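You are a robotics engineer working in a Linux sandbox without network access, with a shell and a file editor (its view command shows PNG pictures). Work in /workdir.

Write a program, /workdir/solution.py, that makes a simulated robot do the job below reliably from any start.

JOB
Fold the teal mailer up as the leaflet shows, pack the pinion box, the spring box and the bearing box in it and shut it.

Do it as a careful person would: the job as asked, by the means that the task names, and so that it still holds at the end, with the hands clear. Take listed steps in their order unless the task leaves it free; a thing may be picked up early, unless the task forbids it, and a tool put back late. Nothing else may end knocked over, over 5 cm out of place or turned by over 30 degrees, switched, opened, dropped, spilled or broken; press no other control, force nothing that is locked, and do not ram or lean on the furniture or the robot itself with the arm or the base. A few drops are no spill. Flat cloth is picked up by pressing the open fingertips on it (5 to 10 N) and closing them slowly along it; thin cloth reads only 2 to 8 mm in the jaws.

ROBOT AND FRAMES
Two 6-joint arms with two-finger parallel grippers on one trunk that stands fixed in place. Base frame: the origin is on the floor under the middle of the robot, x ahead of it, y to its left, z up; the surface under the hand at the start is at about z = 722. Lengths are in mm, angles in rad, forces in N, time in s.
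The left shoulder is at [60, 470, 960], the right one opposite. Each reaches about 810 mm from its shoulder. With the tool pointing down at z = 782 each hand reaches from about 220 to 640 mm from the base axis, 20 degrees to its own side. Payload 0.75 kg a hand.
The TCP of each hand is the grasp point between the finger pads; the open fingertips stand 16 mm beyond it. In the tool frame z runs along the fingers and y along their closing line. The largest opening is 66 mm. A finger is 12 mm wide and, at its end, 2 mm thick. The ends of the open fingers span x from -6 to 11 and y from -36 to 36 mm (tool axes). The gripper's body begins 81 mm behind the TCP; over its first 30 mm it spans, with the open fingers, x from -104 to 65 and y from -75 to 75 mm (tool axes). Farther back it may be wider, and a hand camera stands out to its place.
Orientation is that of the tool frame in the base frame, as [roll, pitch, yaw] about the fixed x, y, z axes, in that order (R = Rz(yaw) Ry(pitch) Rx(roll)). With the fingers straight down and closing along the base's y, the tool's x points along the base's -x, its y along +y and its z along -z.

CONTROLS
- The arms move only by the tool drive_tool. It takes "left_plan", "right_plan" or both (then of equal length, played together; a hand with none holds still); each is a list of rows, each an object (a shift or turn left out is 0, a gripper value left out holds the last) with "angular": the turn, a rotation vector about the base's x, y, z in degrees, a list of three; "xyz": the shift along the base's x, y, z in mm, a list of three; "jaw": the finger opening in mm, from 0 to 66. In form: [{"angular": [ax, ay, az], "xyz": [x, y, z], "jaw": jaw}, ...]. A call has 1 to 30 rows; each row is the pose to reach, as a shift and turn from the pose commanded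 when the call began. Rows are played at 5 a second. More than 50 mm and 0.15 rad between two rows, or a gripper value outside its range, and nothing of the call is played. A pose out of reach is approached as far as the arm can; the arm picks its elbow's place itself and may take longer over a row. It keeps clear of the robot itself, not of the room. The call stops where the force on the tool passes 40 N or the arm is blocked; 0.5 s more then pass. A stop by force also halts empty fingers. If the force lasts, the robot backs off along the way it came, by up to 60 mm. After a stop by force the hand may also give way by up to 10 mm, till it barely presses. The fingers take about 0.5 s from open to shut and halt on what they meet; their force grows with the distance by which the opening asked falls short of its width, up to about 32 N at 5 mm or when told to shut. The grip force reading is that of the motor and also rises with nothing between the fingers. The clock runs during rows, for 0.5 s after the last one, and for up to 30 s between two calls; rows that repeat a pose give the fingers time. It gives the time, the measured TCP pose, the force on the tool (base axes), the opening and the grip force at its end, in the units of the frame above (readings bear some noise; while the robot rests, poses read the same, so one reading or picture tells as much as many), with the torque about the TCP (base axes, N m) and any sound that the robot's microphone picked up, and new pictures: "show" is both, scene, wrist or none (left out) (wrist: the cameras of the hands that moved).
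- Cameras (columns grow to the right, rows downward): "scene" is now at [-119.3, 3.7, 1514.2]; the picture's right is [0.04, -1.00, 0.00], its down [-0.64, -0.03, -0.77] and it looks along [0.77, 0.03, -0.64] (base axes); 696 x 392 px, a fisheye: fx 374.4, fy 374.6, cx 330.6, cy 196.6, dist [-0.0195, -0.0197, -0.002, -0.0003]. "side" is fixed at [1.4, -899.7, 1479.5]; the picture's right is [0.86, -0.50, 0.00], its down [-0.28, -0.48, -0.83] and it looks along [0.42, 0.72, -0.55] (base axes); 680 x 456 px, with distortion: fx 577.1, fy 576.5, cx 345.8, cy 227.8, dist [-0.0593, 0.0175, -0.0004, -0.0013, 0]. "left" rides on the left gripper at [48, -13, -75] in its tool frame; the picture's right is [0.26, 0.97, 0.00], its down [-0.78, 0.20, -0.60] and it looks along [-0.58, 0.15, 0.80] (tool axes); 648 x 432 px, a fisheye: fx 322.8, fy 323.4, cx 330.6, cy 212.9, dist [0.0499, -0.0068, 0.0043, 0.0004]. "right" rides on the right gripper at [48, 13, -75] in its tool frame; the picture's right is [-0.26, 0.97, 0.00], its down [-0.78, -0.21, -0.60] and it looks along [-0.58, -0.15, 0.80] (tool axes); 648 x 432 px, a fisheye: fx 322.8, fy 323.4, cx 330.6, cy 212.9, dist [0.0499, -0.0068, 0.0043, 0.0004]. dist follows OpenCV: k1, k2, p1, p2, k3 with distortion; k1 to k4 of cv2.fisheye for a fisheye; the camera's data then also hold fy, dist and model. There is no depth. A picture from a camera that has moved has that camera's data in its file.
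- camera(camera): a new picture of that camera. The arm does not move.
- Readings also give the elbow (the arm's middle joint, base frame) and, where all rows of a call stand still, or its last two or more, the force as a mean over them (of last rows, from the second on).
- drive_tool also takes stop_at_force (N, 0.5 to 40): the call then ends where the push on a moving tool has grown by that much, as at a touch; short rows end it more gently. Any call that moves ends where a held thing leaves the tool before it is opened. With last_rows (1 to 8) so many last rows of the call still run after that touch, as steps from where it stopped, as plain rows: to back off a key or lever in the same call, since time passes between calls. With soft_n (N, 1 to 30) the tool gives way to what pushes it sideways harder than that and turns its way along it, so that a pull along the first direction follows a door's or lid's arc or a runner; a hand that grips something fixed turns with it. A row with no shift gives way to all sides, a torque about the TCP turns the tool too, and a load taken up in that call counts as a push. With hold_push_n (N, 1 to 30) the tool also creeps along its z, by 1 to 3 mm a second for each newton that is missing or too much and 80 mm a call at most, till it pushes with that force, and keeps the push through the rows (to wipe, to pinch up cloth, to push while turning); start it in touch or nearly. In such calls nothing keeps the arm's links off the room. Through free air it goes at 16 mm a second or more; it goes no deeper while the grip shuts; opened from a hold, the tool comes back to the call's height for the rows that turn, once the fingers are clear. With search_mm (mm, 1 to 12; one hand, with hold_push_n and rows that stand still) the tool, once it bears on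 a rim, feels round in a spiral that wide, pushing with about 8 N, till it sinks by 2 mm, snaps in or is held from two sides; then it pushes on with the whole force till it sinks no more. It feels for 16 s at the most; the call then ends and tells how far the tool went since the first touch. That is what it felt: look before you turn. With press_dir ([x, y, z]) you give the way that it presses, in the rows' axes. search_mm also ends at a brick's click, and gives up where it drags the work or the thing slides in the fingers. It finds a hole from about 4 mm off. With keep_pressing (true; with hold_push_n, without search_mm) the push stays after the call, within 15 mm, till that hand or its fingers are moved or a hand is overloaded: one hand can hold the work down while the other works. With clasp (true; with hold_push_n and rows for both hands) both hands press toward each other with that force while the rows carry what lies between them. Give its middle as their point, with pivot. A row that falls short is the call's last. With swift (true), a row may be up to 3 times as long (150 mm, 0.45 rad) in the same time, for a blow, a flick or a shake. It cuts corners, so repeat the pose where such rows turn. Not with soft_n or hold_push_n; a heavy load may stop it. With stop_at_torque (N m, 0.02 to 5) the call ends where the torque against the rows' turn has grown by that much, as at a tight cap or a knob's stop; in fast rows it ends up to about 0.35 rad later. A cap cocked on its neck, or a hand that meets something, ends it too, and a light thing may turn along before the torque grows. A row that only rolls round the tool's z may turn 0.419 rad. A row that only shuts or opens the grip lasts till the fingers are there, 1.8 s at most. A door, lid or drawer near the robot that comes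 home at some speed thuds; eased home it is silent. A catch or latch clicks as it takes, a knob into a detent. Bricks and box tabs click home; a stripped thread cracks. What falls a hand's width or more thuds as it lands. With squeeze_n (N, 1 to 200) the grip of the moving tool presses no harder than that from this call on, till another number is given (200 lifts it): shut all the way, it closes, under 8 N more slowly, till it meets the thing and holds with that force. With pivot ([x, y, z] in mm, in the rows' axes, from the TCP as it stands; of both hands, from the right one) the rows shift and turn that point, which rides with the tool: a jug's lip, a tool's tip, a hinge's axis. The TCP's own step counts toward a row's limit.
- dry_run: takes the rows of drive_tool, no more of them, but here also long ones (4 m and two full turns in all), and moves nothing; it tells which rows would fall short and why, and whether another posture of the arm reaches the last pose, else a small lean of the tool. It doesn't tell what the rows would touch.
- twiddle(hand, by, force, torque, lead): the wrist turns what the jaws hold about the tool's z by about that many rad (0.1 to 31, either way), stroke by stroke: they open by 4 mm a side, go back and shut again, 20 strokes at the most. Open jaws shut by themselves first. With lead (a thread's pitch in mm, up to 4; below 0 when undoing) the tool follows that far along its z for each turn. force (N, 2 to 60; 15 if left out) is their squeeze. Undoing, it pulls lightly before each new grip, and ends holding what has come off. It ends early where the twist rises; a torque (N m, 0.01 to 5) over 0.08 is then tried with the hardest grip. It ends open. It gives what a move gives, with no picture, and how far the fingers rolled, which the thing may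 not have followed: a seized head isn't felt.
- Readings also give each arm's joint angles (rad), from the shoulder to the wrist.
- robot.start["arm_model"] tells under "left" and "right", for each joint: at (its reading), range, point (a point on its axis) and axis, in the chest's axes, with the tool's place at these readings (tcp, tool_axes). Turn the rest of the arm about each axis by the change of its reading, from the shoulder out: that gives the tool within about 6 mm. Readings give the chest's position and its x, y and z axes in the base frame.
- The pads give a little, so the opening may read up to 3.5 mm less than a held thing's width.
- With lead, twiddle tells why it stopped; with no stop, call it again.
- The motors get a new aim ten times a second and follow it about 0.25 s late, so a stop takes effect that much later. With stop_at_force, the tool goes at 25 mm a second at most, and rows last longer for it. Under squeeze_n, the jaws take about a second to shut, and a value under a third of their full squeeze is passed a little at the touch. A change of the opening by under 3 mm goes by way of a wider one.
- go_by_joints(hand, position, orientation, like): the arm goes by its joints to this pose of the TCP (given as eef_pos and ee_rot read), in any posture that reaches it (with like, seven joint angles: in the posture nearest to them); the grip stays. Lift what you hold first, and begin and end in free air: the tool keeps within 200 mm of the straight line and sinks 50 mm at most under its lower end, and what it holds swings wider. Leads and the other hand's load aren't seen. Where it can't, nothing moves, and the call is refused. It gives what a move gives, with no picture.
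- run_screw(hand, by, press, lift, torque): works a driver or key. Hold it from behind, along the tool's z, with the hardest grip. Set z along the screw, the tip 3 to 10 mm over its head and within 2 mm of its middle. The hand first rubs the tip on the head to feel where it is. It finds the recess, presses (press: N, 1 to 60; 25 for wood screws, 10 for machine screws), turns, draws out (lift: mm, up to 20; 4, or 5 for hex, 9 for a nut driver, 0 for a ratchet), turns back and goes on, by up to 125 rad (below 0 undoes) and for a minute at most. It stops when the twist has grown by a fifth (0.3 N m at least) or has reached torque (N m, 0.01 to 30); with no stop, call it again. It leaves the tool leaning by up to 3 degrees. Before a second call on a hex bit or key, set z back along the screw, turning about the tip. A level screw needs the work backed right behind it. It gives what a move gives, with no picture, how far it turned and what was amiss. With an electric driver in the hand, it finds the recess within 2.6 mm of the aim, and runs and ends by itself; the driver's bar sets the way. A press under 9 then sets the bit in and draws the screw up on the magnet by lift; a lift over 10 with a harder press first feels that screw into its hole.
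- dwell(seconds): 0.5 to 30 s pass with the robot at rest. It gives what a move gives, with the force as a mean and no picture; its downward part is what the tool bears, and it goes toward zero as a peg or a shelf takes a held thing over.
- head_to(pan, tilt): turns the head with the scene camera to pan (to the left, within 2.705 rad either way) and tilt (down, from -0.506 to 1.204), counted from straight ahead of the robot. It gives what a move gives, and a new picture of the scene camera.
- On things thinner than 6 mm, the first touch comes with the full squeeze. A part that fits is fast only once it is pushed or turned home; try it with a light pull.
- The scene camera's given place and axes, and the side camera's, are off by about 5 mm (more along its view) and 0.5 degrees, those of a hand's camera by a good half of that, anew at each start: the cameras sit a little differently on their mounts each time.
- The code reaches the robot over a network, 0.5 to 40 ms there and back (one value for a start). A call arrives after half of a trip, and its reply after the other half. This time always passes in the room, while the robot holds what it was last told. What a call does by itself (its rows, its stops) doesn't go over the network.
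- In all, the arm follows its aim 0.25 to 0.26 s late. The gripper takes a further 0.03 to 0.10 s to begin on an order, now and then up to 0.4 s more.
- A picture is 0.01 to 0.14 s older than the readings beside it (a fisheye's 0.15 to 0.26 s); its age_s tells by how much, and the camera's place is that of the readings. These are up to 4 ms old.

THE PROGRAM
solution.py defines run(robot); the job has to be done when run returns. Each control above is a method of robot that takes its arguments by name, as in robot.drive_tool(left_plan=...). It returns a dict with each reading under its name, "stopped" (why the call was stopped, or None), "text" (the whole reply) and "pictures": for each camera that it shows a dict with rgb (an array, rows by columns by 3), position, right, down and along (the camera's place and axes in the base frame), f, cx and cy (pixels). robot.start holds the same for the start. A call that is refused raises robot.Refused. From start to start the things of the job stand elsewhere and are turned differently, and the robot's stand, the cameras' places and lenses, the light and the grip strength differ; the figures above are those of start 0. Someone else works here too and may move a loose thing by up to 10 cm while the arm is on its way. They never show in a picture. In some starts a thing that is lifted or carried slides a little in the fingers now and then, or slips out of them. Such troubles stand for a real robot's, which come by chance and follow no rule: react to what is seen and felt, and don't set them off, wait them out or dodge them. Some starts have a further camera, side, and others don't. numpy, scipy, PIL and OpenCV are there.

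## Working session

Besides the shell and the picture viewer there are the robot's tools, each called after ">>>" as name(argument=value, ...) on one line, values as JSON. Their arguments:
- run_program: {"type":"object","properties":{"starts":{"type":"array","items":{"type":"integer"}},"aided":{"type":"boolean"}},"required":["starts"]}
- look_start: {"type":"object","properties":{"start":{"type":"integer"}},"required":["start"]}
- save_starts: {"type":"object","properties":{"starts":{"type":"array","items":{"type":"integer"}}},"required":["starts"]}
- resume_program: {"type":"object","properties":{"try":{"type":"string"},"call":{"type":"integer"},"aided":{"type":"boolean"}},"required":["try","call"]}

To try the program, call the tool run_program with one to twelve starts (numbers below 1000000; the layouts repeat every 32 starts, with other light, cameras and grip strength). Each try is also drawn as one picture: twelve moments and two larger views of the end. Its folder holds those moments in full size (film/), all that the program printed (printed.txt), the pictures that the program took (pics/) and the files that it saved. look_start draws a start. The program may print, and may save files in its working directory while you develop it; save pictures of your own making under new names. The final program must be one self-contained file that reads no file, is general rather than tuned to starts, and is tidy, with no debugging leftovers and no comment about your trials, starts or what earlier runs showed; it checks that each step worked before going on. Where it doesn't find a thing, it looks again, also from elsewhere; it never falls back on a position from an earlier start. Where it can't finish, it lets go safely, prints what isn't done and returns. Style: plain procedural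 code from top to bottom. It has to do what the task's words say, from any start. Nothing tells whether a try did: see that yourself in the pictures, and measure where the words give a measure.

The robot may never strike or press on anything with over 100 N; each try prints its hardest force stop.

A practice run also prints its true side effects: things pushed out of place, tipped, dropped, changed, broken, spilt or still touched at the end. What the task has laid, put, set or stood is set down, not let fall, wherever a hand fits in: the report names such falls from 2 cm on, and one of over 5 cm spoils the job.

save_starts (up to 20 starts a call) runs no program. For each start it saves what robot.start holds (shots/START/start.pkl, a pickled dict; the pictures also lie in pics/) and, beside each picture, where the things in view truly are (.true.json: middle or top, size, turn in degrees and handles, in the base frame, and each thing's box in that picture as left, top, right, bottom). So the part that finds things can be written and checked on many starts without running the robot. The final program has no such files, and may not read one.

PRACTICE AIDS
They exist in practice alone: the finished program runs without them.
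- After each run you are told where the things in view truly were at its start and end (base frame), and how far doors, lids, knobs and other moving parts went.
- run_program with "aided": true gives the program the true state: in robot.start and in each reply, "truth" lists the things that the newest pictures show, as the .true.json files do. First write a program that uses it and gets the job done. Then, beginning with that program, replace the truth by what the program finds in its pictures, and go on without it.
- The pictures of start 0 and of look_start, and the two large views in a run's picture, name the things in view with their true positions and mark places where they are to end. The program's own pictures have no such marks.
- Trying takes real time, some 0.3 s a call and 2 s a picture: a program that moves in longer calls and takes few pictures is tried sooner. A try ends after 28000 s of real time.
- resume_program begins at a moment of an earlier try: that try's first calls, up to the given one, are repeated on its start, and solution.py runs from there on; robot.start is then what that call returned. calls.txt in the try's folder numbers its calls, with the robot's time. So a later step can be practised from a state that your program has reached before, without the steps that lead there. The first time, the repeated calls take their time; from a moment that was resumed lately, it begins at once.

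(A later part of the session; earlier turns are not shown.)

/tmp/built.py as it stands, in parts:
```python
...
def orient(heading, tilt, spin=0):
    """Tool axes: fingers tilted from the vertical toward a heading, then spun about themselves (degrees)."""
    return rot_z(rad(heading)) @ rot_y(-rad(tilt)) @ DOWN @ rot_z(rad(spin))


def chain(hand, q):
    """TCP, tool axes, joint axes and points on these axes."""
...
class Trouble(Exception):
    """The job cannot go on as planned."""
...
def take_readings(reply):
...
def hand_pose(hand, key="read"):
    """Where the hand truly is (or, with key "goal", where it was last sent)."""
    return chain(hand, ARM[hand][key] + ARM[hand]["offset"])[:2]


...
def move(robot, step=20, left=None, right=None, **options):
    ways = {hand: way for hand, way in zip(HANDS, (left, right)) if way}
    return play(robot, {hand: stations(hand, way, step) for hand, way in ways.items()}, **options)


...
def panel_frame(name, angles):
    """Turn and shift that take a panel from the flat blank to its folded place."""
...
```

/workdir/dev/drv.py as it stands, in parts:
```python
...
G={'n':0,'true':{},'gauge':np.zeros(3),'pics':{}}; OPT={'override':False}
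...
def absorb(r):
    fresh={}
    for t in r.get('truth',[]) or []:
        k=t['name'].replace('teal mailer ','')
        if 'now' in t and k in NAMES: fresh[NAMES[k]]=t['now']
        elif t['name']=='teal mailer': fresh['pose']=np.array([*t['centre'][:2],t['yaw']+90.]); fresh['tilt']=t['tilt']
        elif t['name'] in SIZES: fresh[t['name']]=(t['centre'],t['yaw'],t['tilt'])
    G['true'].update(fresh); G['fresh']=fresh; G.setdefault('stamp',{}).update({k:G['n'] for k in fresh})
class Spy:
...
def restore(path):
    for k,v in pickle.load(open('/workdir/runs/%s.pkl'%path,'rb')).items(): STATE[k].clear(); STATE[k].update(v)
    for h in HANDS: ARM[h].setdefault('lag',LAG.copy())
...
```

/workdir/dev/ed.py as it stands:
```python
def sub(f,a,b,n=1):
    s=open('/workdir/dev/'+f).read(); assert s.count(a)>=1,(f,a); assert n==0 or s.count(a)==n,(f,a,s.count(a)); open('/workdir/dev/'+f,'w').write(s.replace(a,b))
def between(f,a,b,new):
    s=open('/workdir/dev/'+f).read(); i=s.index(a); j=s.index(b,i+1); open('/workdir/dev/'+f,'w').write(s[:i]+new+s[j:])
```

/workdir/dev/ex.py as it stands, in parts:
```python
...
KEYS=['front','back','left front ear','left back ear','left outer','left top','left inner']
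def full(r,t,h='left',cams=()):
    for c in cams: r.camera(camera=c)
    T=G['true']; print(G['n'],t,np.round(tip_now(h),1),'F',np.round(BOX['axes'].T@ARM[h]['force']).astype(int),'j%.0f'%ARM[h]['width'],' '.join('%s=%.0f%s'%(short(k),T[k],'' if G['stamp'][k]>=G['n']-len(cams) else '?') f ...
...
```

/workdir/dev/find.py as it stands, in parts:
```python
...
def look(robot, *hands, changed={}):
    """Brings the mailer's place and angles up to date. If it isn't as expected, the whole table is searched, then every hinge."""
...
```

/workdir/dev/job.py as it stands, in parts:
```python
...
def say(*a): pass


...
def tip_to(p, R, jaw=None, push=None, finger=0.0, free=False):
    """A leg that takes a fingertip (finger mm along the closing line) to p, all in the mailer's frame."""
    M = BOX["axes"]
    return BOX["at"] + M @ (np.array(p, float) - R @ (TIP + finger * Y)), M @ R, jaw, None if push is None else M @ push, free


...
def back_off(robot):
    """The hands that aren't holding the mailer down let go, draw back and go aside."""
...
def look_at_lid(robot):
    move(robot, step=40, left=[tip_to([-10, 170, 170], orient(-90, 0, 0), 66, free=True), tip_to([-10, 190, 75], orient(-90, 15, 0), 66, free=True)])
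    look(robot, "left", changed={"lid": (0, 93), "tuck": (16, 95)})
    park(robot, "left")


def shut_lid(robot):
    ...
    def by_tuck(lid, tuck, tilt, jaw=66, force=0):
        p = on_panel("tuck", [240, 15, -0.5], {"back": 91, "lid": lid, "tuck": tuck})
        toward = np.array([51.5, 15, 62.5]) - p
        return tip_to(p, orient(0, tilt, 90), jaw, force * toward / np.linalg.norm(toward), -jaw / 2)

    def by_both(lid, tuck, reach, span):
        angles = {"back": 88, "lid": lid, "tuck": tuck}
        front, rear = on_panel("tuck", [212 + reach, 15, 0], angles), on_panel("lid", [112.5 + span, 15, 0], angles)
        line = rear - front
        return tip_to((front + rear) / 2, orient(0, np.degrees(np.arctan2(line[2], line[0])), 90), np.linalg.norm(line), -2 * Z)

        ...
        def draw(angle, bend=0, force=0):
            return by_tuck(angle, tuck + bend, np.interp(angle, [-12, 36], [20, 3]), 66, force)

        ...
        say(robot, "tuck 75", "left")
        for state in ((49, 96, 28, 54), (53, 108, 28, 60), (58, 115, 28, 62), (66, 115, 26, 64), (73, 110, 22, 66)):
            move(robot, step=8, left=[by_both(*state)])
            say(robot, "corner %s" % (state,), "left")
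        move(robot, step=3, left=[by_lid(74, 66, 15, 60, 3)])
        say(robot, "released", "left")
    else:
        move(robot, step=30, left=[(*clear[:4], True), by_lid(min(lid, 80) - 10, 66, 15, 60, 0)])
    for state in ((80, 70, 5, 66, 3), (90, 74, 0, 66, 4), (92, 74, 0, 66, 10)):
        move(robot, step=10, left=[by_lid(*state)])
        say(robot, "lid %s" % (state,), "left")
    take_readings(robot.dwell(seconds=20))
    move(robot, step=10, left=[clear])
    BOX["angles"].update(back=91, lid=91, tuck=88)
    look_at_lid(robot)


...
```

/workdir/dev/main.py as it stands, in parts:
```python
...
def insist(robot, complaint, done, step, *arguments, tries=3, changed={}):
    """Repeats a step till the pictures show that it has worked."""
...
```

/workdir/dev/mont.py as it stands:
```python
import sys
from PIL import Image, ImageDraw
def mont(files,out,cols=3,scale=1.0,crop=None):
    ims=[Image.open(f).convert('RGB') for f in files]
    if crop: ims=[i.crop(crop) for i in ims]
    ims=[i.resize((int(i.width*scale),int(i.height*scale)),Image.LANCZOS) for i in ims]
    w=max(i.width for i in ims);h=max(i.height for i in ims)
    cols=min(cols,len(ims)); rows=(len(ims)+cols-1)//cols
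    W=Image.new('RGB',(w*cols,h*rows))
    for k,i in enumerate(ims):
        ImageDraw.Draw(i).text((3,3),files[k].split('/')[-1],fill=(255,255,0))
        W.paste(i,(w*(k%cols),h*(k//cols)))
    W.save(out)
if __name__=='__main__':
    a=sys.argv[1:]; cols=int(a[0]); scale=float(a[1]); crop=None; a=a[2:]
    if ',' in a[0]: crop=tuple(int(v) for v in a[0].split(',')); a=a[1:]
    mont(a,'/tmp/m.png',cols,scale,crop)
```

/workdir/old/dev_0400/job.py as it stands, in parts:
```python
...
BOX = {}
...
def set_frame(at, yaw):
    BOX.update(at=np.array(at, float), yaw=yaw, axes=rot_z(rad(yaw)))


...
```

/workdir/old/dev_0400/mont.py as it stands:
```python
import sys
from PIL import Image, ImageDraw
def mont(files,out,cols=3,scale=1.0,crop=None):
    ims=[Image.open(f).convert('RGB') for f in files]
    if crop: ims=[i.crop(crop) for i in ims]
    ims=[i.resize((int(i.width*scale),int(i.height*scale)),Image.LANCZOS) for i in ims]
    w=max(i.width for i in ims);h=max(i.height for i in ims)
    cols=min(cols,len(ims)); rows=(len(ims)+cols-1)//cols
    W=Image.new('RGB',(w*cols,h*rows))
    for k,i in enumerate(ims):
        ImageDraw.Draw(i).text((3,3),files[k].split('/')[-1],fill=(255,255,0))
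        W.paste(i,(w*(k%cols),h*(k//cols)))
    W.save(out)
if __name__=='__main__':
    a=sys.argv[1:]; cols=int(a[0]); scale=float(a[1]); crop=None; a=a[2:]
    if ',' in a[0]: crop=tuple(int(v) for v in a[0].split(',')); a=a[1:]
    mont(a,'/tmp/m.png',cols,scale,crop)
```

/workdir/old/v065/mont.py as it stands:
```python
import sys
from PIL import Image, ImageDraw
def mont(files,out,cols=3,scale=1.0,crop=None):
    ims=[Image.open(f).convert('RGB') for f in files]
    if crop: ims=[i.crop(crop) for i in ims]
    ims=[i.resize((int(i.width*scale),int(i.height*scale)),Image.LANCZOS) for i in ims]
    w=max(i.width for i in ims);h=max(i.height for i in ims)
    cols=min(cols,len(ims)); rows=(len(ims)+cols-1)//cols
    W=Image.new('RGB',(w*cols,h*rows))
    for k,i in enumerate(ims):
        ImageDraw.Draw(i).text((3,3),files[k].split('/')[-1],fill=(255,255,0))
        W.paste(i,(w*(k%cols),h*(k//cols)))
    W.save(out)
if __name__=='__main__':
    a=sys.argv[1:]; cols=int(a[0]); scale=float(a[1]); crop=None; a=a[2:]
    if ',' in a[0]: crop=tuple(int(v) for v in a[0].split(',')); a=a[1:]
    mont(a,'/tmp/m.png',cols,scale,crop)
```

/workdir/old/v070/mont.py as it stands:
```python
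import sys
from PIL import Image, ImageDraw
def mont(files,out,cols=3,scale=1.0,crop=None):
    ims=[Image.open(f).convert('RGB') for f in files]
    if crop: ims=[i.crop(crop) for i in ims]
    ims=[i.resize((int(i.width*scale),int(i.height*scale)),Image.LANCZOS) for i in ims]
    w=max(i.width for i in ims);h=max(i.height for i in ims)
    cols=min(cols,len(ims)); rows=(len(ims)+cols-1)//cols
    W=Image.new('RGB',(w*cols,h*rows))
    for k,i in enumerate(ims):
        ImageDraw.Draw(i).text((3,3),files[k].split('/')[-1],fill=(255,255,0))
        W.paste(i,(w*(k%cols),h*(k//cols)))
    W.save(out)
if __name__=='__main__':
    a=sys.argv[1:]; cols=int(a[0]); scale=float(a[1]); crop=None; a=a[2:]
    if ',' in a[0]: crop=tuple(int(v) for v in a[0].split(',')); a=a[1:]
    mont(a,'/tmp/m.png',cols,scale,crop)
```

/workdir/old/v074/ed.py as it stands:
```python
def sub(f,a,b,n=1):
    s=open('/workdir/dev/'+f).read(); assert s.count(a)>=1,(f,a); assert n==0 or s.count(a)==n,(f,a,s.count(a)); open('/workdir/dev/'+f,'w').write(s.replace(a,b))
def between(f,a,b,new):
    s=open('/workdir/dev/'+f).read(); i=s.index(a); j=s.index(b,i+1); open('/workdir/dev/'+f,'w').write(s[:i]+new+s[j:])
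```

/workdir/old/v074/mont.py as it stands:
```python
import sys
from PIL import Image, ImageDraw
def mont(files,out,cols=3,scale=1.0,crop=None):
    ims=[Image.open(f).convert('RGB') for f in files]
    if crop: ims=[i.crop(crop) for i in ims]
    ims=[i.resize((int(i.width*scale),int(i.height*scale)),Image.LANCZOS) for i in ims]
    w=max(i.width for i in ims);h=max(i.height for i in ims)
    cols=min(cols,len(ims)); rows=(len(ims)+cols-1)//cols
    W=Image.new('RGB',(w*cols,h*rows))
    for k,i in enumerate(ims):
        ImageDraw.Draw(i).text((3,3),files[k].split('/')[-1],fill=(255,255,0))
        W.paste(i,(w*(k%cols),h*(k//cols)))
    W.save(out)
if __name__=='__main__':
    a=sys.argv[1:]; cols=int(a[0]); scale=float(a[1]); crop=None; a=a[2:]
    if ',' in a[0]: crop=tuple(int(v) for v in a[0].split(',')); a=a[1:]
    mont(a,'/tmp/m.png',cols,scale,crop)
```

>>> resume_program(try="075_start25", call=529, aided=true)

```text
start 25: the program crashed; ended at 945 s after 8 calls; force stops 1, the hardest at 44 N; side effects: mailer lid is still touched; mailer right roll is still touched; picture: runs/083_start25/film.png
truly, at the start (base frame, mm): teal mailer middle [399.0, 196.0, 723.0], turned -96.0 degrees; pinion box middle [271.0, -113.0, 734.0], turned -87.0 degrees; teal mailer inside top [403.0, 196.0, 725.0], turned -96.0 degrees; spring box middle [351.0, -110.0, 734.0], turned -87.0 degrees; bearing box middle [429.0, -106.0, 734.0], turned -87.0 degrees; order tray middle [351.0, -110.0, 728.0], turned -87.0 degrees; teal mailer right inner wall middle [380.0, 16.0, 723.0], turned to -0.0 degrees (shut 90.0, open 0.0); teal mailer right wall top middle [384.0, 49.0, 723.0], turned to -0.0 degrees (shut 90.0, open 0.0); teal mailer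 right front ear middle [308.0, 103.0, 723.0], turned to -0.0 degrees (shut 90.0, open 0.0); teal mailer left outer wall middle [411.0, 310.0, 723.0], turned to -0.0 degrees (shut 90.0, open 0.0); teal mailer right outer wall middle [387.0, 83.0, 723.0], turned to -0.0 degrees (shut 90.0, open 0.0); teal mailer left wall top middle [414.0, 343.0, 723.0], turned to -0.0 degrees (shut 90.0, open 0.0); teal mailer left front ear middle [330.0, 307.0, 723.0], turned to -0.0 degrees (shut 90.0, open 0.0); teal mailer left back ear middle [490.0, 290.0, 723.0], turned to 0.0 degrees (shut 90.0, open 0.0); teal mailer front wall middle [318.0, 205.0, 723.0], turned to 0.0 degrees (shut 90.0, open 0.0); teal mailer left inner wall middle [418.0, 376.0, 723.0], turned to -0.0 degrees (shut 90.0, open 0.0)
truly, at the end (base frame, mm): teal mailer middle [388.0, 97.0, 723.0], turned -90.0 degrees; pinion box middle [393.0, 96.0, 733.0], turned 179.0 degrees; teal mailer inside top [392.0, 97.0, 725.0], turned -90.0 degrees; spring box middle [396.0, 96.0, 749.0], turned 178.0 degrees; bearing box middle [390.0, 99.0, 765.0], turned -179.0 degrees; teal mailer right wall top middle [388.0, 18.0, 784.0], turned to 94.2 degrees (shut 90.0, open 0.0); teal mailer right lid wing middle [387.0, 27.0, 764.0], turned to 96.6 degrees (shut 90.0, open 0.0); teal mailer right outer wall middle [388.0, 14.0, 754.0], turned to 90.4 degrees (shut 90.0, open 0.0); teal mailer tuck flap middle [315.0, 97.0, 773.0], turned to 34.3 degrees (shut 90.0, open 0.0); teal mailer right inner wall middle [388.0, 21.0, 754.0], turned to 85.1 degrees (shut 90.0, open 0.0); teal mailer right front ear middle [360.0, 17.0, 752.0], turned to 90.2 degrees (shut 90.0, open 0.0); teal mailer lid middle [388.0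, 97.0, 786.0], turned to 87.0 degrees (shut 90.0, open 0.0); teal mailer front wall middle [337.0, 97.0, 754.0], turned to 91.3 degrees (shut 90.0, open 0.0); teal mailer right back ear middle [416.0, 17.0, 752.0], turned to 90.0 degrees (shut 90.0, open 0.0); teal mailer left lid wing middle [387.0, 166.0, 764.0], turned to 96.6 degrees (shut 90.0, open 0.0); teal mailer left wall top middle [387.0, 177.0, 784.0], turned to 92.7 degrees (shut 90.0, open 0.0)
truly, parts that move: teal mailer right inner wall turns from 90 (shut) to 0 (open) degrees: -0 at the start, -0.1 to 111 on the way, 85.1 at the end; teal mailer right wall top turns from 90 (shut) to 0 (open) degrees: -0 at the start, -0.2 to 98.8 on the way, 94.2 at the end; teal mailer right front ear turns from 90 (shut) to 0 (open) degrees: -0 at the start, -60.3 to 157.6 on the way, 90.2 at the end; teal mailer left outer wall turns from 90 (shut) to 0 (open) degrees: -0 at the start, -0.2 to 90.6 on the way, 89.5 at the end; teal mailer right outer wall turns from 90 (shut) to 0 (open) degrees: -0 at the start, -0.4 to 90.4 on the way, 90.4 at the end; teal mailer left wall top turns from 90 (shut) to 0 (open) degrees: -0 at the start, -0 to 94.5 on the way, 92.7 at the end; teal mailer left front ear turns from 90 (shut) to 0 (open) degrees: -0 at the start, -60.3 to 150.7 on the way, 89.4 at the end; teal mailer left back ear turns from 90 (shut) to 0 (open) degrees: 0 at the start, -62.2 to 148.6 on the way, 89.4 at the end
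532 529 [-26.1   9.6  94.8] F [-2  3 23] j37 front=89 back=86? lid=59 tuck=103 LW=97 RW=97
533 sabotage [-35.2  16.1  80.2] F [-5  4  3] j60 front=89 back=86? lid=68 tuck=74 LW=97 RW=97
534 (72, 66, 15, 60, 2) [-40.7  19.7  60.7] F [ 3 -2 16] j60 front=89 back=86? lid=85 tuck=45 LW=97 RW=97
535 (80, 70, 5, 66, 3) [-44.4  19.5  63.8] F [-4  9 23] j66 front=91 back=86? lid=87 tuck=36 LW=97 RW=97
536 (90, 74, 0, 66, 4) [-43.9  18.9  65.7] F [-9 16 35] j65 front=91 back=86? lid=87 tuck=32 LW=97 RW=97
   NOTE 537 stopped in row 1 (left hand): the force on the tool passed its limit at 44 N (the readings are from after the stop); the commanded pose is now the measured one
Traceback (most recent call last):
  File "solution.py", line 16, in run
    move(r, step=10, left=[by_lid(*state)]); full(r,str(state))
    ~~~~^^^^^^^^^^^^^^^^^^^^^^^^^^^^^^^^^^^
  File "/workdir/dev/core.py", line 207, in move
    return play(robot, {hand: stations(hand, way, step) for hand, way in ways.items()}, **options)
  File "/workdir/dev/core.py", line 201, in play
    raise Trouble(reply["stopped"] or [l for l in reply["text"].split("\n") if "out of reach" in l][0])
core.Trouble: stopped in row 1 (left hand): the force on the tool passed its limit at 44 N (the readings are from after the stop); the commanded pose is now the measured one
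```

```bash
cd /workdir; ls runs/083_start25/pics; P=runs/083_start25/pics; python3 dev/mont.py 2 1.0 $(ls $P/*_right.png | tail -1) $(ls $P/*_left.png | tail -1); grep -h -E "tuck 75|corner" runs/07[046]_start*/log.txt | cut -c1-100 | awk '{$1="";print}' | head -114 | grep -E "tuck=" | head -70
```

```text
587_right.json
587_right.png
588_left.json
588_left.png
589_scene.json
589_scene.png
 tuck 75 [-12 15 124] F [-5 6 3] j62 back=91 lid=40 tuck=76 box(-5,3,0)
 corner (49, 96, 28, 54) [-17 13 107] F [-10 9 6] j53 lid=46 tuck=90 box(-4,2,0)
 corner (53, 108, 28, 60) [-17 13 102] F [ 5 -9 1] j42 lid=50 tuck=110 box(-5,3,0)
 corner (58, 115, 28, 62) [-20 13 95] F [-5 7 6] j40 lid=55 tuck=114 box(-5,3,0)
 corner (66, 115, 26, 64) [-21 13 88] F [ 4 -9 0] j37 lid=61 tuck=119 box(-5,3,0)
 tuck 75 [-13 14 119] F [-8 10 4] j62 back=91 lid=48 tuck=69 box(-3,-0,-0)
 corner (49, 96, 28, 54) [-20 11 100] F [-11 11 5] j53 lid=56 tuck=84 box(-3,-0,-0)
 corner (53, 108, 28, 60) [-20 11 96] F [ 2 -9 2] j43 lid=61 tuck=99 box(-3,-0,-0)
 corner (58, 115, 28, 62) [-20 13 91] F [ 1 -10 -2] j37 tuck=118 box(-1,1,-1)
 tuck 75 [-12 17 120] F [-10 9 3] j62 back=91 lid=43 tuck=76 box(0,-2,-1)
 corner (49, 96, 28, 54) [-16 14 102] F [-11 10 6] j54 lid=49 tuck=93 box(0,-2,-1)
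 corner (53, 108, 28, 60) [-16 13 98] F [ 6 -5 0] j46 tuck=109 box(0,-2,-1)
 corner (58, 115, 28, 62) [-18 13 93] F [ 7 -7 0] j39 lid=55 tuck=119 box(0,-2,-1)
 tuck 75 [-13 17 121] F [-10 9 2] j62 back=91 lid=46 tuck=71 box(-0,-1,-1)
 corner (49, 96, 28, 54) [-18 14 101] F [-12 9 4] j53 lid=52 tuck=91 box(-0,-1,-1)
 corner (53, 108, 28, 60) [-19 14 94] F [ 5 -8 -1] j44 lid=57 tuck=110 box(-0,-1,-1)
 corner (58, 115, 28, 62) [-22 14 88] F [ 4 -6 0] j39 lid=62 tuck=116 box(-0,-1,-1)
 corner (66, 115, 26, 64) [-20 15 84] F [ 6 -9 -1] j35 tuck=128 box(-0,-0,-1)
 corner (73, 110, 22, 66) [-23 15 79] F [ 5 -5 3] j36 lid=68 tuck=124 box(-0,1,-1)
 tuck 75 [-12 14 125] F [-5 4 4] j62 back=91 lid=38 tuck=78 box(-2,-0,0)
 corner (49, 96, 28, 54) [-15 11 110] F [-10 9 6] j51 lid=43 tuck=96 box(-2,-0,0)
 corner (53, 108, 28, 60) [-16 11 99] F [ 3 -5 2] j44 lid=49 tuck=114 box(-2,-0,0)
 corner (58, 115, 28, 62) [-16 11 93] F [ 8 -10 0] j39 lid=53 tuck=124 box(-3,-0,0)
 corner (73, 110, 22, 66) [-24 13 81] F [ 5 -10 -1] j36 lid=66 tuck=120 box(-3,-0,0)
 tuck 75 [-11 15 123] F [-10 9 3] j62 back=91 lid=38 tuck=83 box(-6,-0,0)
 corner (49, 96, 28, 54) [ -9 13 106] F [-3 2 4] j53 tuck=108 box(-6,-0,0)
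 corner (53, 108, 28, 60) [-12 12 100] F [ 1 -3 5] j45 lid=46 tuck=118 box(-6,-0,0)
 corner (58, 115, 28, 62) [-15 13 91] F [ 8 -9 -2] j38 lid=55 tuck=129 box(-7,-0,0)
 corner (73, 110, 22, 66) [-23 14 78] F [ 2 -2 6] j36 lid=69 tuck=124 box(-7,-0,0)
 tuck 75 [-11 18 126] F [-10 10 2] j62 back=91 lid=37 tuck=80 box(-0,-0,0)
 corner (49, 96, 28, 54) [-15 13 110] F [-10 9 6] j51 lid=43 tuck=94 box(-0,-0,0)
 corner (53, 108, 28, 60) [-18 13 103] F [ 5 -8 0] j43 lid=49 tuck=105 box(-0,-0,0)
 corner (58, 115, 28, 62) [-20 13 96] F [ 4 -8 -1] j39 lid=54 tuck=112 box(-1,-0,0)
 tuck 75 [-13 15 123] F [-9 8 2] j62 back=91 lid=46 tuck=70 box(-4,0,-1)
 corner (49, 96, 28, 54) [-16 11 104] F [-10 9 2] j54 lid=49 tuck=97 box(-4,0,-1)
 corner (53, 108, 28, 60) [-19 11 97] F [ 5 -9 0] j44 lid=54 tuck=112 box(-4,0,-1)
 corner (58, 115, 28, 62) [-18 12 93] F [ 4 -7 1] j38 tuck=123 box(-3,0,-1)
 corner (66, 115, 26, 64) [-19 13 84] F [ 5 -7 -1] j35 lid=64 tuck=129 box(-3,0,-1)
 tuck 75 [-12 14 123] F [-10 9 3] j62 lid=38 tuck=81 box(2,1,-1)
 corner (49, 96, 28, 54) [-12 11 108] F [-12 9 8] j52 lid=42 tuck=100 box(2,1,-1)
 corner (53, 108, 28, 60) [-16 11 100] F [ 6 -8 0] j43 lid=49 tuck=112 box(2,1,-1)
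 corner (58, 115, 28, 62) [-17 11 93] F [ 1 -3 8] j39 lid=55 tuck=120 box(3,1,-1)
 corner (66, 115, 26, 64) [-18 12 87] F [ 5 -4 3] j36 lid=60 tuck=126 box(3,0,-1)
 tuck 75 [-12 15 122] F [-9 8 3] j62 back=91 lid=40 tuck=81 box(-0,-0,-0)
 corner (49, 96, 28, 54) [-12 13 106] F [-8 7 4] j54 tuck=103 box(-0,-0,-0)
 corner (53, 108, 28, 60) [-15 13 101] F [ 6 -8 -1] j41 lid=49 tuck=117 box(-0,-0,-0)
 corner (58, 115, 28, 62) [-17 12 96] F [0 0 5] j39 lid=53 tuck=120 box(-0,-0,-0)
 corner (66, 115, 26, 64) [-19 13 85] F [ 6 -8 1] j37 lid=62 tuck=126 box(-0,-0,-0)
 tuck 75 [-10 16 124] F [-9 9 3] j62 back=91 lid=39 tuck=80 box(-5,1,-0)
 corner (49, 96, 28, 54) [-13 14 108] F [-11 10 6] j54 lid=42 tuck=98 box(-5,1,-0)
 corner (53, 108, 28, 60) [-13 14 104] F [ 8 -9 1] j44 tuck=113 box(-5,1,-0)
 corner (58, 115, 28, 62) [-16 14 98] F [ 7 -8 0] j39 lid=50 tuck=120 box(-5,1,-0)
 tuck 75 [-10 16 123] F [-9 9 2] j62 back=91 lid=41 tuck=79 box(-2,-1,0)
 corner (49, 96, 28, 54) [-10 14 105] F [-9 7 3] j53 tuck=107 box(-2,-1,0)
 corner (53, 108, 28, 60) [-12 14 99] F [ 7 -8 2] j44 lid=46 tuck=120 box(-3,-0,0)
 corner (58, 115, 28, 62) [-14 14 92] F [ 7 -8 0] j37 lid=54 tuck=129 box(-3,-0,1)
 tuck 75 [-13 15 123] F [-10 9 2] j62 back=91 lid=42 tuck=73 box(-1,-0,0)
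 corner (49, 96, 28, 54) [-17 11 108] F [-12 9 7] j54 lid=46 tuck=90 box(-1,-0,0)
 corner (53, 108, 28, 60) [-18 12 101] F [ 7 -8 0] j42 lid=50 tuck=109 box(-1,-0,0)
 corner (58, 115, 28, 62) [-21 11 94] F [ 5 -8 0] j39 lid=56 tuck=115 box(-1,-0,0)
 corner (66, 115, 26, 64) [-21 13 86] F [ 3 -8 2] j36 lid=61 tuck=123 box(-1,-0,0)
 tuck 75 [-10 14 125] F [-9 10 3] j62 back=91 lid=42 tuck=74 box(-2,-1,-1)
 corner (49, 96, 28, 54) [-16 10 106] F [-11 9 4] j54 lid=46 tuck=93 box(-2,-1,-1)
 corner (53, 108, 28, 60) [-15 10 100] F [ 7 -10 -1] j44 tuck=113 box(-2,0,-1)
 corner (58, 115, 28, 62) [-17 11 95] F [ 4 -8 1] j39 lid=52 tuck=121 box(-3,0,-1)
 corner (73, 110, 22, 66) [-24 14 79] F [ 3 -2 5] j36 lid=67 tuck=129 box(-7,0,1)
 tuck 75 [-14 16 120] F [-10 8 2] j62 back=91 lid=42 tuck=77 box(-0,-0,1)
 corner (49, 96, 28, 54) [-15 14 106] F [-11 9 8] j54 lid=46 tuck=94 box(-0,-0,1)
 corner (53, 108, 28, 60) [-14 13 101] F [-1 -1 10] j42 tuck=114 box(-0,-0,1)
 corner (58, 115, 28, 62) [-17 13 97] F [ 3 -4 -1] j38 lid=52 tuck=120 box(-0,-0,1)
```

View /tmp/m.png

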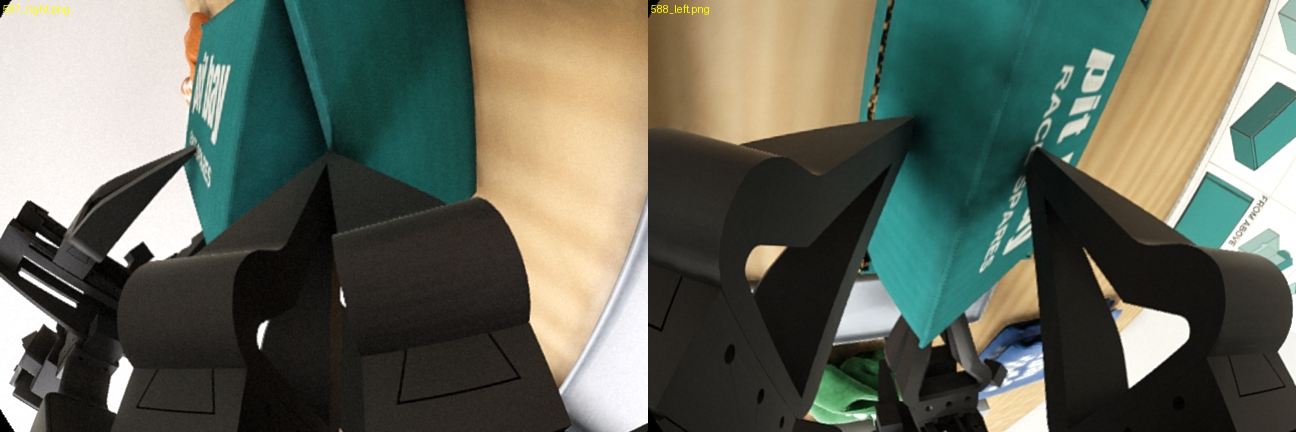

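```bash
cd /workdir; python3 - <<'E'
import sys; sys.path.insert(0,'dev')
from ed import *
between('job.py','        move(robot, step=12, left=[draw(lid + 3)','        move(robot, step=3, left=[by_lid(74','''        move(robot, step=12, left=[draw(lid + 3), draw((lid + 3 + low) / 2, 0, 1), draw(low, 3, 1)])
        corner = ((46, 92, 28, 52), (49, 103, 28, 56), (52, 113, 28, 60), (58, 117, 28, 62), (66, 115, 26, 64), (73, 110, 22, 66))
        lag, backward = 0, BOX["axes"][:, 0]
        for P, *rest in [by_tuck(max(42, lid - 4), min(tuck + 26, 84), -3, 62, 2)] + [by_both(*state) for state in corner]:
            move(robot, step=8, left=[(P + lag * backward, *rest)])
            miss = P - hand_pose("left")[0]
            lag = np.clip(lag + 0.7 * miss @ backward, -3, 10)
            say(robot, "corner miss %s lag %.1f" % (np.round(miss, 1), lag), "left")
        if miss[2] < -9:
            raise Trouble("the tuck stands on the front wall")
''')
E
cat > /tmp/head.py <<'E'
import sys; sys.path.insert(0,'/workdir/dev')
from ex import *
import ex, main
def by_lid(lid, reach, tilt, jaw, force):
    turn, shift = panel_frame("lid", {"back": 91, "lid": lid})
    return tip_to(turn @ [112.5 + reach, 15, 0] + shift, orient(0, tilt, 90), jaw, force * turn[:, 2], jaw / 2)
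def run(robot):
    ex.KEYS[:]=['front','back','lid','tuck','left wing','right wing']
    restore('076_start25/m16'); r=Spy(robot); take_readings(robot.start); absorb(robot.start)
    set_frame((388.1,97.8),1.1); G['n']=529
    for h,arm in ARM.items(): arm.update(goal=arm['read'].copy(),command=chain(h,arm['read']-sag(h,arm['read']))[:2],sense=np.zeros(6),push=np.zeros(3),bias=np.zeros(6),jaw=arm['width'])
    P,R=ARM['left']['command']; ARM['left']['command']=(P+[2,5,-16],R); BOX['angles']['tuck']=48
E
cat /tmp/head.py - > solution.py <<'E'
    back_off(r); look(r,'left',changed={"lid": (0, 93), "tuck": (16, 95)})
    insist(r, "lid", lambda: BOX["angles"]["lid"] > 81 and BOX["angles"]["tuck"] > 65, shut_lid, tries=2, changed={"lid": (0, 93), "tuck": (16, 95)})
E
```

```text
(no output)
```

>>> resume_program(try="075_start25", call=529, aided=true)

```text
start 25: the program ran to its end; ended at 1008 s after 30 calls; force stops 0; side effects: mailer right roll is still touched; picture: runs/084_start25/film.png
truly, at the start (base frame, mm): teal mailer middle [399.0, 196.0, 723.0], turned -96.0 degrees; pinion box middle [271.0, -113.0, 734.0], turned -87.0 degrees; teal mailer inside top [403.0, 196.0, 725.0], turned -96.0 degrees; spring box middle [351.0, -110.0, 734.0], turned -87.0 degrees; bearing box middle [429.0, -106.0, 734.0], turned -87.0 degrees; order tray middle [351.0, -110.0, 728.0], turned -87.0 degrees; teal mailer right inner wall middle [380.0, 16.0, 723.0], turned to -0.0 degrees (shut 90.0, open 0.0); teal mailer right wall top middle [384.0, 49.0, 723.0], turned to -0.0 degrees (shut 90.0, open 0.0); teal mailer right front ear middle [308.0, 103.0, 723.0], turned to -0.0 degrees (shut 90.0, open 0.0); teal mailer left outer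 wall middle [411.0, 310.0, 723.0], turned to -0.0 degrees (shut 90.0, open 0.0); teal mailer right outer wall middle [387.0, 83.0, 723.0], turned to -0.0 degrees (shut 90.0, open 0.0); teal mailer left wall top middle [414.0, 343.0, 723.0], turned to -0.0 degrees (shut 90.0, open 0.0); teal mailer left front ear middle [330.0, 307.0, 723.0], turned to -0.0 degrees (shut 90.0, open 0.0); teal mailer left back ear middle [490.0, 290.0, 723.0], turned to 0.0 degrees (shut 90.0, open 0.0); teal mailer front wall middle [318.0, 205.0, 723.0], turned to 0.0 degrees (shut 90.0, open 0.0); teal mailer left inner wall middle [418.0, 376.0, 723.0], turned to -0.0 degrees (shut 90.0, open 0.0)
truly, at the end (base frame, mm): teal mailer middle [381.0, 98.0, 723.0], turned -87.0 degrees; teal mailer right wall top middle [385.0, 18.0, 784.0], turned to 94.0 degrees (shut 90.0, open 0.0); teal mailer right outer wall middle [386.0, 15.0, 754.0], turned to 89.6 degrees (shut 90.0, open 0.0); teal mailer right lid wing middle [386.0, 29.0, 760.0], turned to 96.6 degrees (shut 90.0, open 0.0); teal mailer right inner wall middle [385.0, 22.0, 754.0], turned to 85.3 degrees (shut 90.0, open 0.0); teal mailer lid middle [381.0, 99.0, 782.0], turned to 91.3 degrees (shut 90.0, open 0.0); teal mailer tuck flap middle [332.0, 96.0, 753.0], turned to 88.3 degrees (shut 90.0, open 0.0); teal mailer front wall middle [329.0, 96.0, 754.0], turned to 89.1 degrees (shut 90.0, open 0.0); teal mailer back wall middle [432.0, 101.0, 754.0], turned to 91.3 degrees (shut 90.0, open 0.0); order tray middle [350.0, -110.0, 728.0], turned -87.0 degrees; teal mailer left lid wing middle [378.0, 168.0, 760.0], turned to 96.6 degrees (shut 90.0, open 0.0); teal mailer left wall top middle [376.0, 179.0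, 784.0], turned to 92.6 degrees (shut 90.0, open 0.0); teal mailer left inner wall middle [376.0, 175.0, 755.0], turned to 86.7 degrees (shut 90.0, open 0.0); teal mailer left outer wall middle [376.0, 182.0, 754.0], turned to 89.6 degrees (shut 90.0, open 0.0); green club t-shirt middle [367.0, -294.0, 748.0], its own corners (two of the hem, then the upper outer ends) [[473.0, -345.0, 724.0], [379.0, -250.0, 724.0], [376.0, -281.0, 728.0], [411.0, -383.0, 723.0]], the middle of its top edge [301.0, -278.0, 726.0], 22% lying open; orange club t-shirt middle [363.0, 563.0, 747.0], its own corners (two of the hem, then the upper outer ends) [[257.0, 615.0, 724.0], [351.0, 520.0, 724.0], [354.0, 551.0, 728.0], [319.0, 652.0, 723.0]], the middle of its top edge [429.0, 548.0, 726.0], 22% lying open
truly, parts that move: teal mailer right inner wall turns from 90 (shut) to 0 (open) degrees: -0 at the start, -0 to 85.3 on the way, 85.3 at the end; teal mailer right wall top turns from 90 (shut) to 0 (open) degrees: -0 at the start, -0 to 94.3 on the way, 94 at the end; teal mailer right front ear turns from 90 (shut) to 0 (open) degrees: -0 at the start, -0 to 90.1 on the way, 90.1 at the end; teal mailer left outer wall turns from 90 (shut) to 0 (open) degrees: -0 at the start, -0 to 89.6 on the way, 89.6 at the end; teal mailer right outer wall turns from 90 (shut) to 0 (open) degrees: -0 at the start, -0 to 90.4 on the way, 89.6 at the end; teal mailer left wall top turns from 90 (shut) to 0 (open) degrees: -0 at the start, -0 to 93.1 on the way, 92.6 at the end; teal mailer left front ear turns from 90 (shut) to 0 (open) degrees: -0 at the start, -0 to 89.4 on the way, 89.4 at the end; teal mailer left back ear turns from 90 (shut) to 0 (open) degrees: 0 at the start,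 0 to 0 on the way, 0 at the end
  536 look sl (386,98,0) s0.81 err [-1.  -0.2  0.1] lid=34/33 tuck=55/57 | front=89 back=90 lid=33 tuck=57
   trim left [10.1 -0.6  7.3] -> [-0.5 -0.2 -1.3]
   541 corner miss [-2.6 -0.3 -0.2] lag -1.8 [ -8  15 120] F [-10   8   3] j62 lid=44 tuck=80 box(1,0,-0)
   542 corner miss [3.1 1.3 0.4] lag 0.4 [-12  14 108] F [-11   9   5] j57 lid=48 tuck=85 box(1,0,-0)
   543 corner miss [3.4 1.4 4. ] lag 2.7 [-14  14 100] F [ 6 -8 -1] j49 lid=54 tuck=99 box(1,0,-0)
   544 corner miss [2.4 1.2 4.2] lag 4.4 [-14  14  97] F [ 4 -7  0] j41 tuck=113 box(1,0,-0)
   545 corner miss [0.2 1.1 3.8] lag 4.6 [-16  14  91] F [ 3 -8 -1] j39 back=86 lid=67 box(1,0,-0)
   546 corner miss [-3.3  0.7  2.4] lag 2.3 [-17  14  84] F [ 5 -9  1] j37 lid=72 box(1,0,-0)
   NOTE 547 stopped in row 2 (left hand): the held thing left the tool; the commanded pose is now the measured one
   548 corner miss [-3.6  0.5 -0.8] lag -0.2 [-21  14  80] F [ 5 -8  0] j35  box(2,0,-1)
   549 released [-39  16  74] F [-1  3 -1] j61 back=91 tuck=102 box(-2,1,1)
   550 lid (80, 70, 5, 66, 3) [-47  16  71] F [-5  7  3] j66 lid=80 tuck=98 box(-4,1,2)
   551 lid (90, 74, 0, 66, 4) [-50  16  62] F [-4  6  5] j66 lid=91 tuck=88 box(-6,1,3)
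   552 lid (92, 74, 0, 66, 10) [-50  16  62] F [ 0 -1 15] j65  box(-6,1,3)
  558 look sl (381,101,4) s0.73 err [0.7 0.9 0.4] lid=89/91 tuck=84/88 |
```

```bash
cd /workdir; cat /tmp/head.py - > solution.py <<'E'
    for state in ((60, 66, 15, 60, 0),(72, 66, 15, 60, 2), (80, 70, 5, 66, 3), (88, 74, 0, 66, 4)):
        move(r, step=10, left=[by_lid(*state)]); full(r,str(state))
    take_readings(r.dwell(seconds=20))
    move(r, step=10, left=[tip_to([-20, 15, 160], orient(0, 0, 90), 66, finger=33)])
    BOX["angles"].update(back=91, lid=91, tuck=88)
    look_at_lid(r)
    insist(r, "lid", lambda: BOX["angles"]["lid"] > 81 and BOX["angles"]["tuck"] > 65, shut_lid, tries=2, changed={"lid": (0, 93), "tuck": (16, 95)})
E
```

```text
(no output)
```

>>> resume_program(try="075_start25", call=529, aided=true)

```text
start 25: the program ran to its end; ended at 1061 s after 41 calls; force stops 0; side effects: mailer right roll is still touched; picture: runs/085_start25/film.png
truly, at the start (base frame, mm): teal mailer middle [399.0, 196.0, 723.0], turned -96.0 degrees; pinion box middle [271.0, -113.0, 734.0], turned -87.0 degrees; teal mailer inside top [403.0, 196.0, 725.0], turned -96.0 degrees; spring box middle [351.0, -110.0, 734.0], turned -87.0 degrees; bearing box middle [429.0, -106.0, 734.0], turned -87.0 degrees; order tray middle [351.0, -110.0, 728.0], turned -87.0 degrees; teal mailer right inner wall middle [380.0, 16.0, 723.0], turned to -0.0 degrees (shut 90.0, open 0.0); teal mailer right wall top middle [384.0, 49.0, 723.0], turned to -0.0 degrees (shut 90.0, open 0.0); teal mailer right front ear middle [308.0, 103.0, 723.0], turned to -0.0 degrees (shut 90.0, open 0.0); teal mailer left outer wall middle [411.0, 310.0, 723.0], turned to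 -0.0 degrees (shut 90.0, open 0.0); teal mailer right outer wall middle [387.0, 83.0, 723.0], turned to -0.0 degrees (shut 90.0, open 0.0); teal mailer left wall top middle [414.0, 343.0, 723.0], turned to -0.0 degrees (shut 90.0, open 0.0); teal mailer left front ear middle [330.0, 307.0, 723.0], turned to -0.0 degrees (shut 90.0, open 0.0); teal mailer left back ear middle [490.0, 290.0, 723.0], turned to 0.0 degrees (shut 90.0, open 0.0); teal mailer front wall middle [318.0, 205.0, 723.0], turned to 0.0 degrees (shut 90.0, open 0.0); teal mailer left inner wall middle [418.0, 376.0, 723.0], turned to -0.0 degrees (shut 90.0, open 0.0)
truly, at the end (base frame, mm): teal mailer middle [391.0, 97.0, 723.0], turned -92.0 degrees; teal mailer right wall top middle [388.0, 17.0, 784.0], turned to 94.3 degrees (shut 90.0, open 0.0); teal mailer right outer wall middle [388.0, 14.0, 754.0], turned to 90.4 degrees (shut 90.0, open 0.0); teal mailer right lid wing middle [394.0, 27.0, 760.0], turned to 96.5 degrees (shut 90.0, open 0.0); teal mailer right inner wall middle [388.0, 21.0, 754.0], turned to 85.0 degrees (shut 90.0, open 0.0); teal mailer right back ear middle [419.0, 16.0, 754.0], turned to 90.0 degrees (shut 90.0, open 0.0); teal mailer lid middle [396.0, 96.0, 782.0], turned to 95.6 degrees (shut 90.0, open 0.0); teal mailer tuck flap middle [345.0, 98.0, 753.0], turned to 83.6 degrees (shut 90.0, open 0.0); teal mailer front wall middle [340.0, 98.0, 754.0], turned to 91.1 degrees (shut 90.0, open 0.0); teal mailer back wall middle [444.0, 95.0, 754.0], turned to 87.0 degrees (shut 90.0, open 0.0); order tray middle [350.0, -110.0, 728.0], turned -87.0 degrees; teal mailer left lid wing middle [399.0, 166.0, 760.0], turned to 96.5 degrees (shut 90.0, open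 0.0); teal mailer left wall top middle [394.0, 177.0, 784.0], turned to 92.7 degrees (shut 90.0, open 0.0); teal mailer left inner wall middle [394.0, 173.0, 755.0], turned to 86.7 degrees (shut 90.0, open 0.0); teal mailer left outer wall middle [394.0, 180.0, 754.0], turned to 89.5 degrees (shut 90.0, open 0.0); green club t-shirt middle [367.0, -294.0, 748.0], its own corners (two of the hem, then the upper outer ends) [[473.0, -345.0, 724.0], [379.0, -250.0, 724.0], [376.0, -281.0, 728.0], [411.0, -383.0, 723.0]], the middle of its top edge [301.0, -278.0, 726.0], 22% lying open
truly, parts that move: teal mailer right inner wall turns from 90 (shut) to 0 (open) degrees: -0 at the start, -0 to 85.1 on the way, 85 at the end; teal mailer right wall top turns from 90 (shut) to 0 (open) degrees: -0 at the start, -0 to 94.3 on the way, 94.3 at the end; teal mailer right front ear turns from 90 (shut) to 0 (open) degrees: -0 at the start, -0 to 90.1 on the way, 90.1 at the end; teal mailer left outer wall turns from 90 (shut) to 0 (open) degrees: -0 at the start, -0 to 89.6 on the way, 89.5 at the end; teal mailer right outer wall turns from 90 (shut) to 0 (open) degrees: -0 at the start, -0 to 90.4 on the way, 90.4 at the end; teal mailer left wall top turns from 90 (shut) to 0 (open) degrees: -0 at the start, -0 to 93.1 on the way, 92.7 at the end; teal mailer left front ear turns from 90 (shut) to 0 (open) degrees: -0 at the start, -0 to 89.5 on the way, 89.5 at the end; teal mailer left back ear turns from 90 (shut) to 0 (open) degrees: 0 at the start, 0 to 0 on the way, 0 at the end
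530 (60, 66, 15, 60, 0) [-41.8  15.5  82.6] F [-4  5  2] j60 front=89 back=91 lid=68 tuck=65 LW=97 RW=97
531 (72, 66, 15, 60, 2) [-48.2  17.8  67.2] F [ 4 -1  5] j60 front=89 back=91 lid=81 tuck=57 LW=97 RW=97
532 (80, 70, 5, 66, 3) [-53.1  18.2  66.6] F [-4  7  9] j64 front=89 back=91 lid=85 tuck=45 LW=97 RW=97
533 (88, 74, 0, 66, 4) [-54.2  17.6  68. ] F [-3  5 19] j66 front=89 back=91 lid=87 tuck=29 LW=97 RW=97
  539 look sl (387,98,0) s0.68 err [ 0.6 -0.1  0.1] lid=54/54 tuck=44/45 | back=91 lid=54 tuck=45
   trim left [ 9.6 -3.1  8.8] -> [0.7 0.3 0.5]
   543 tuck pushed [-49  15  77] F [-9  9  2] j0 back=87 lid=47 tuck=106 box(-1,0,-0)
  549 look sl (388,99,0) s0.69 err [ 0.8 -0.1  0.1] lid=53/54 tuck=62/62 | lid=54 tuck=62
   553 corner miss [0.3 1.9 1. ] lag 0.2 [-17  13 106] F [-9  8  1] j62 tuck=78 box(-1,0,-0)
   554 corner miss [1.  1.7 2.4] lag 0.9 [-10  13 106] F [-11   8   2] j56 lid=57 box(-1,0,-0)
   555 corner miss [3.  1.9 4.1] lag 3.1 [-14  13 100] F [ 6 -8 -1] j48 lid=62 tuck=89 box(-1,0,-0)
   556 corner miss [3.  2.  2.5] lag 5.2 [-15  13  99] F [ 3 -7  1] j42 tuck=99 box(-1,0,-0)
   557 corner miss [1.7 1.2 5.4] lag 6.4 [-17  14  89] F [-2 -3 -2] j38 lid=72 tuck=103 box(1,0,-1)
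   558 corner miss [-1.2  1.2  4.2] lag 5.6 [-20  14  82] F [ 2 -7 -2] j38 lid=77 box(1,0,-1)
   559 corner miss [-2.2  0.8  3.2] lag 4.0 [-23  14  76] F [ 1 -4  2] j36 lid=81 tuck=96 box(2,0,-2)
   560 released [-41  16  71] F [ 5 -7 -3] j60  box(2,0,-2)
   561 lid (80, 70, 5, 66, 3) [-48  14  71] F [-4  7  3] j66 lid=88 tuck=91 box(2,0,-2)
   562 lid (90, 74, 0, 66, 4) [-53  14  62] F [-6  7  6] j66 lid=94 tuck=86 box(2,0,-2)
   563 lid (92, 74, 0, 66, 10) [-50  14  61] F [ 1 -1 15] j66  box(2,0,-2)
  569 look sl (391,98,-1) s0.76 err [ 1.1 -0.1  0.2] lid=90/96 tuck=78/84 |
```

```bash
cd /workdir; python3 - <<'E'
import sys; sys.path.insert(0,'dev')
from ed import *
between('job.py','        lag, backward = 0','        if miss[2] < -9:','''        legs = [by_tuck(max(42, lid - 3), min(tuck + 26, 84), -3, 62, 2)] + [by_both(max(angle, lid - 3), *rest) for angle, *rest in corner]
        lag = np.zeros(3)
        for P, *rest in legs:
            move(robot, step=8, left=[(P + lag, *rest)])
            miss = P - hand_pose("left")[0]
            lag = np.clip(lag + 0.7 * miss, [-3, 0, 0], [10, 0, 5])
            say(robot, "corner miss %s" % np.round(miss).astype(int), "left")
''')
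sub('job.py','(92, 74, 0, 66, 10))','(92, 80, 0, 66, 10))')
E
sed -n '/^== 11/,/^== 14/p' runs/074_start20/log.txt | cut -c1-160; python3 dev/sim.py "[0,25,20]" 17 17 2>&1 | tail -4
```

```text
== 11 packing the pinion box
  418 spotted pinion box 0.57 [425.6 -81.6 -75. ] ([431.0, -89.0, 734.0], -75.0, 0)
   422 picked [-162  -66   10] F [-6  7  4] j43  box(-0,4,-0)
   428 set [ 4 -3 12] F [0 2 3] j43  box(-0,4,-0)
  432 spotted pinion box 0.86 [359.5  84.5 -90. ] ([368.0, 78.0, 733.0], -90.0, 0)
  437 look sl (359,83,90) s0.76 err [4.5 1.  0.3]  | 
MARK m11 call 437 t=761
== 12 packing the spring box
  442 spotted spring box 0.59 [502.4 -59.8 -75. ] ([508.0, -69.0, 734.0], -75.0, 0)
   448 picked [-142 -143    7] F [-2  1  4] j38  box(-1,4,-0)
   456 set [ 4 -1 24] F [-8  7  3] j38  box(-1,4,-0)
  460 spotted spring box 0.89 [358.3  87.5 -90. ] ([367.0, 81.0, 749.0], -91.0, 0)
  465 look sl (359,83,90) s0.77 err [4.4 1.1 0.2]  | 
MARK m12 call 465 t=800
== 13 packing the bearing box
  470 spotted bearing box 0.81 [579.2 -37.8 -75. ] ([583.0, -49.0, 734.0], -75.0, 0)
   474 picked [-120 -220    9] F [-9  9  4] j49  box(-1,4,-0)
  486 spotted bearing box 0.61 [500.2 -61.8 -73.8] ([505.0, -70.0, 734.0], -75.0, 0)
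   491 picked [-143 -142   10] F [-4  5  2] j35  box(-1,4,-0)
   496 set [ 1 -1 41] F [-3  3  4] j35  box(-1,4,-0)
  500 spotted bearing box 0.91 [357.8  81.6 -88.8] ([366.0, 76.0, 765.0], -91.0, 0)
  505 look sl (359,83,90) s0.78 err [4.3 1.1 0.2]  | 
MARK m13 call 505 t=857
== 14 turning it back
0 [7, 5] 
25 [7, 5] 
20 [7, 5] 
```

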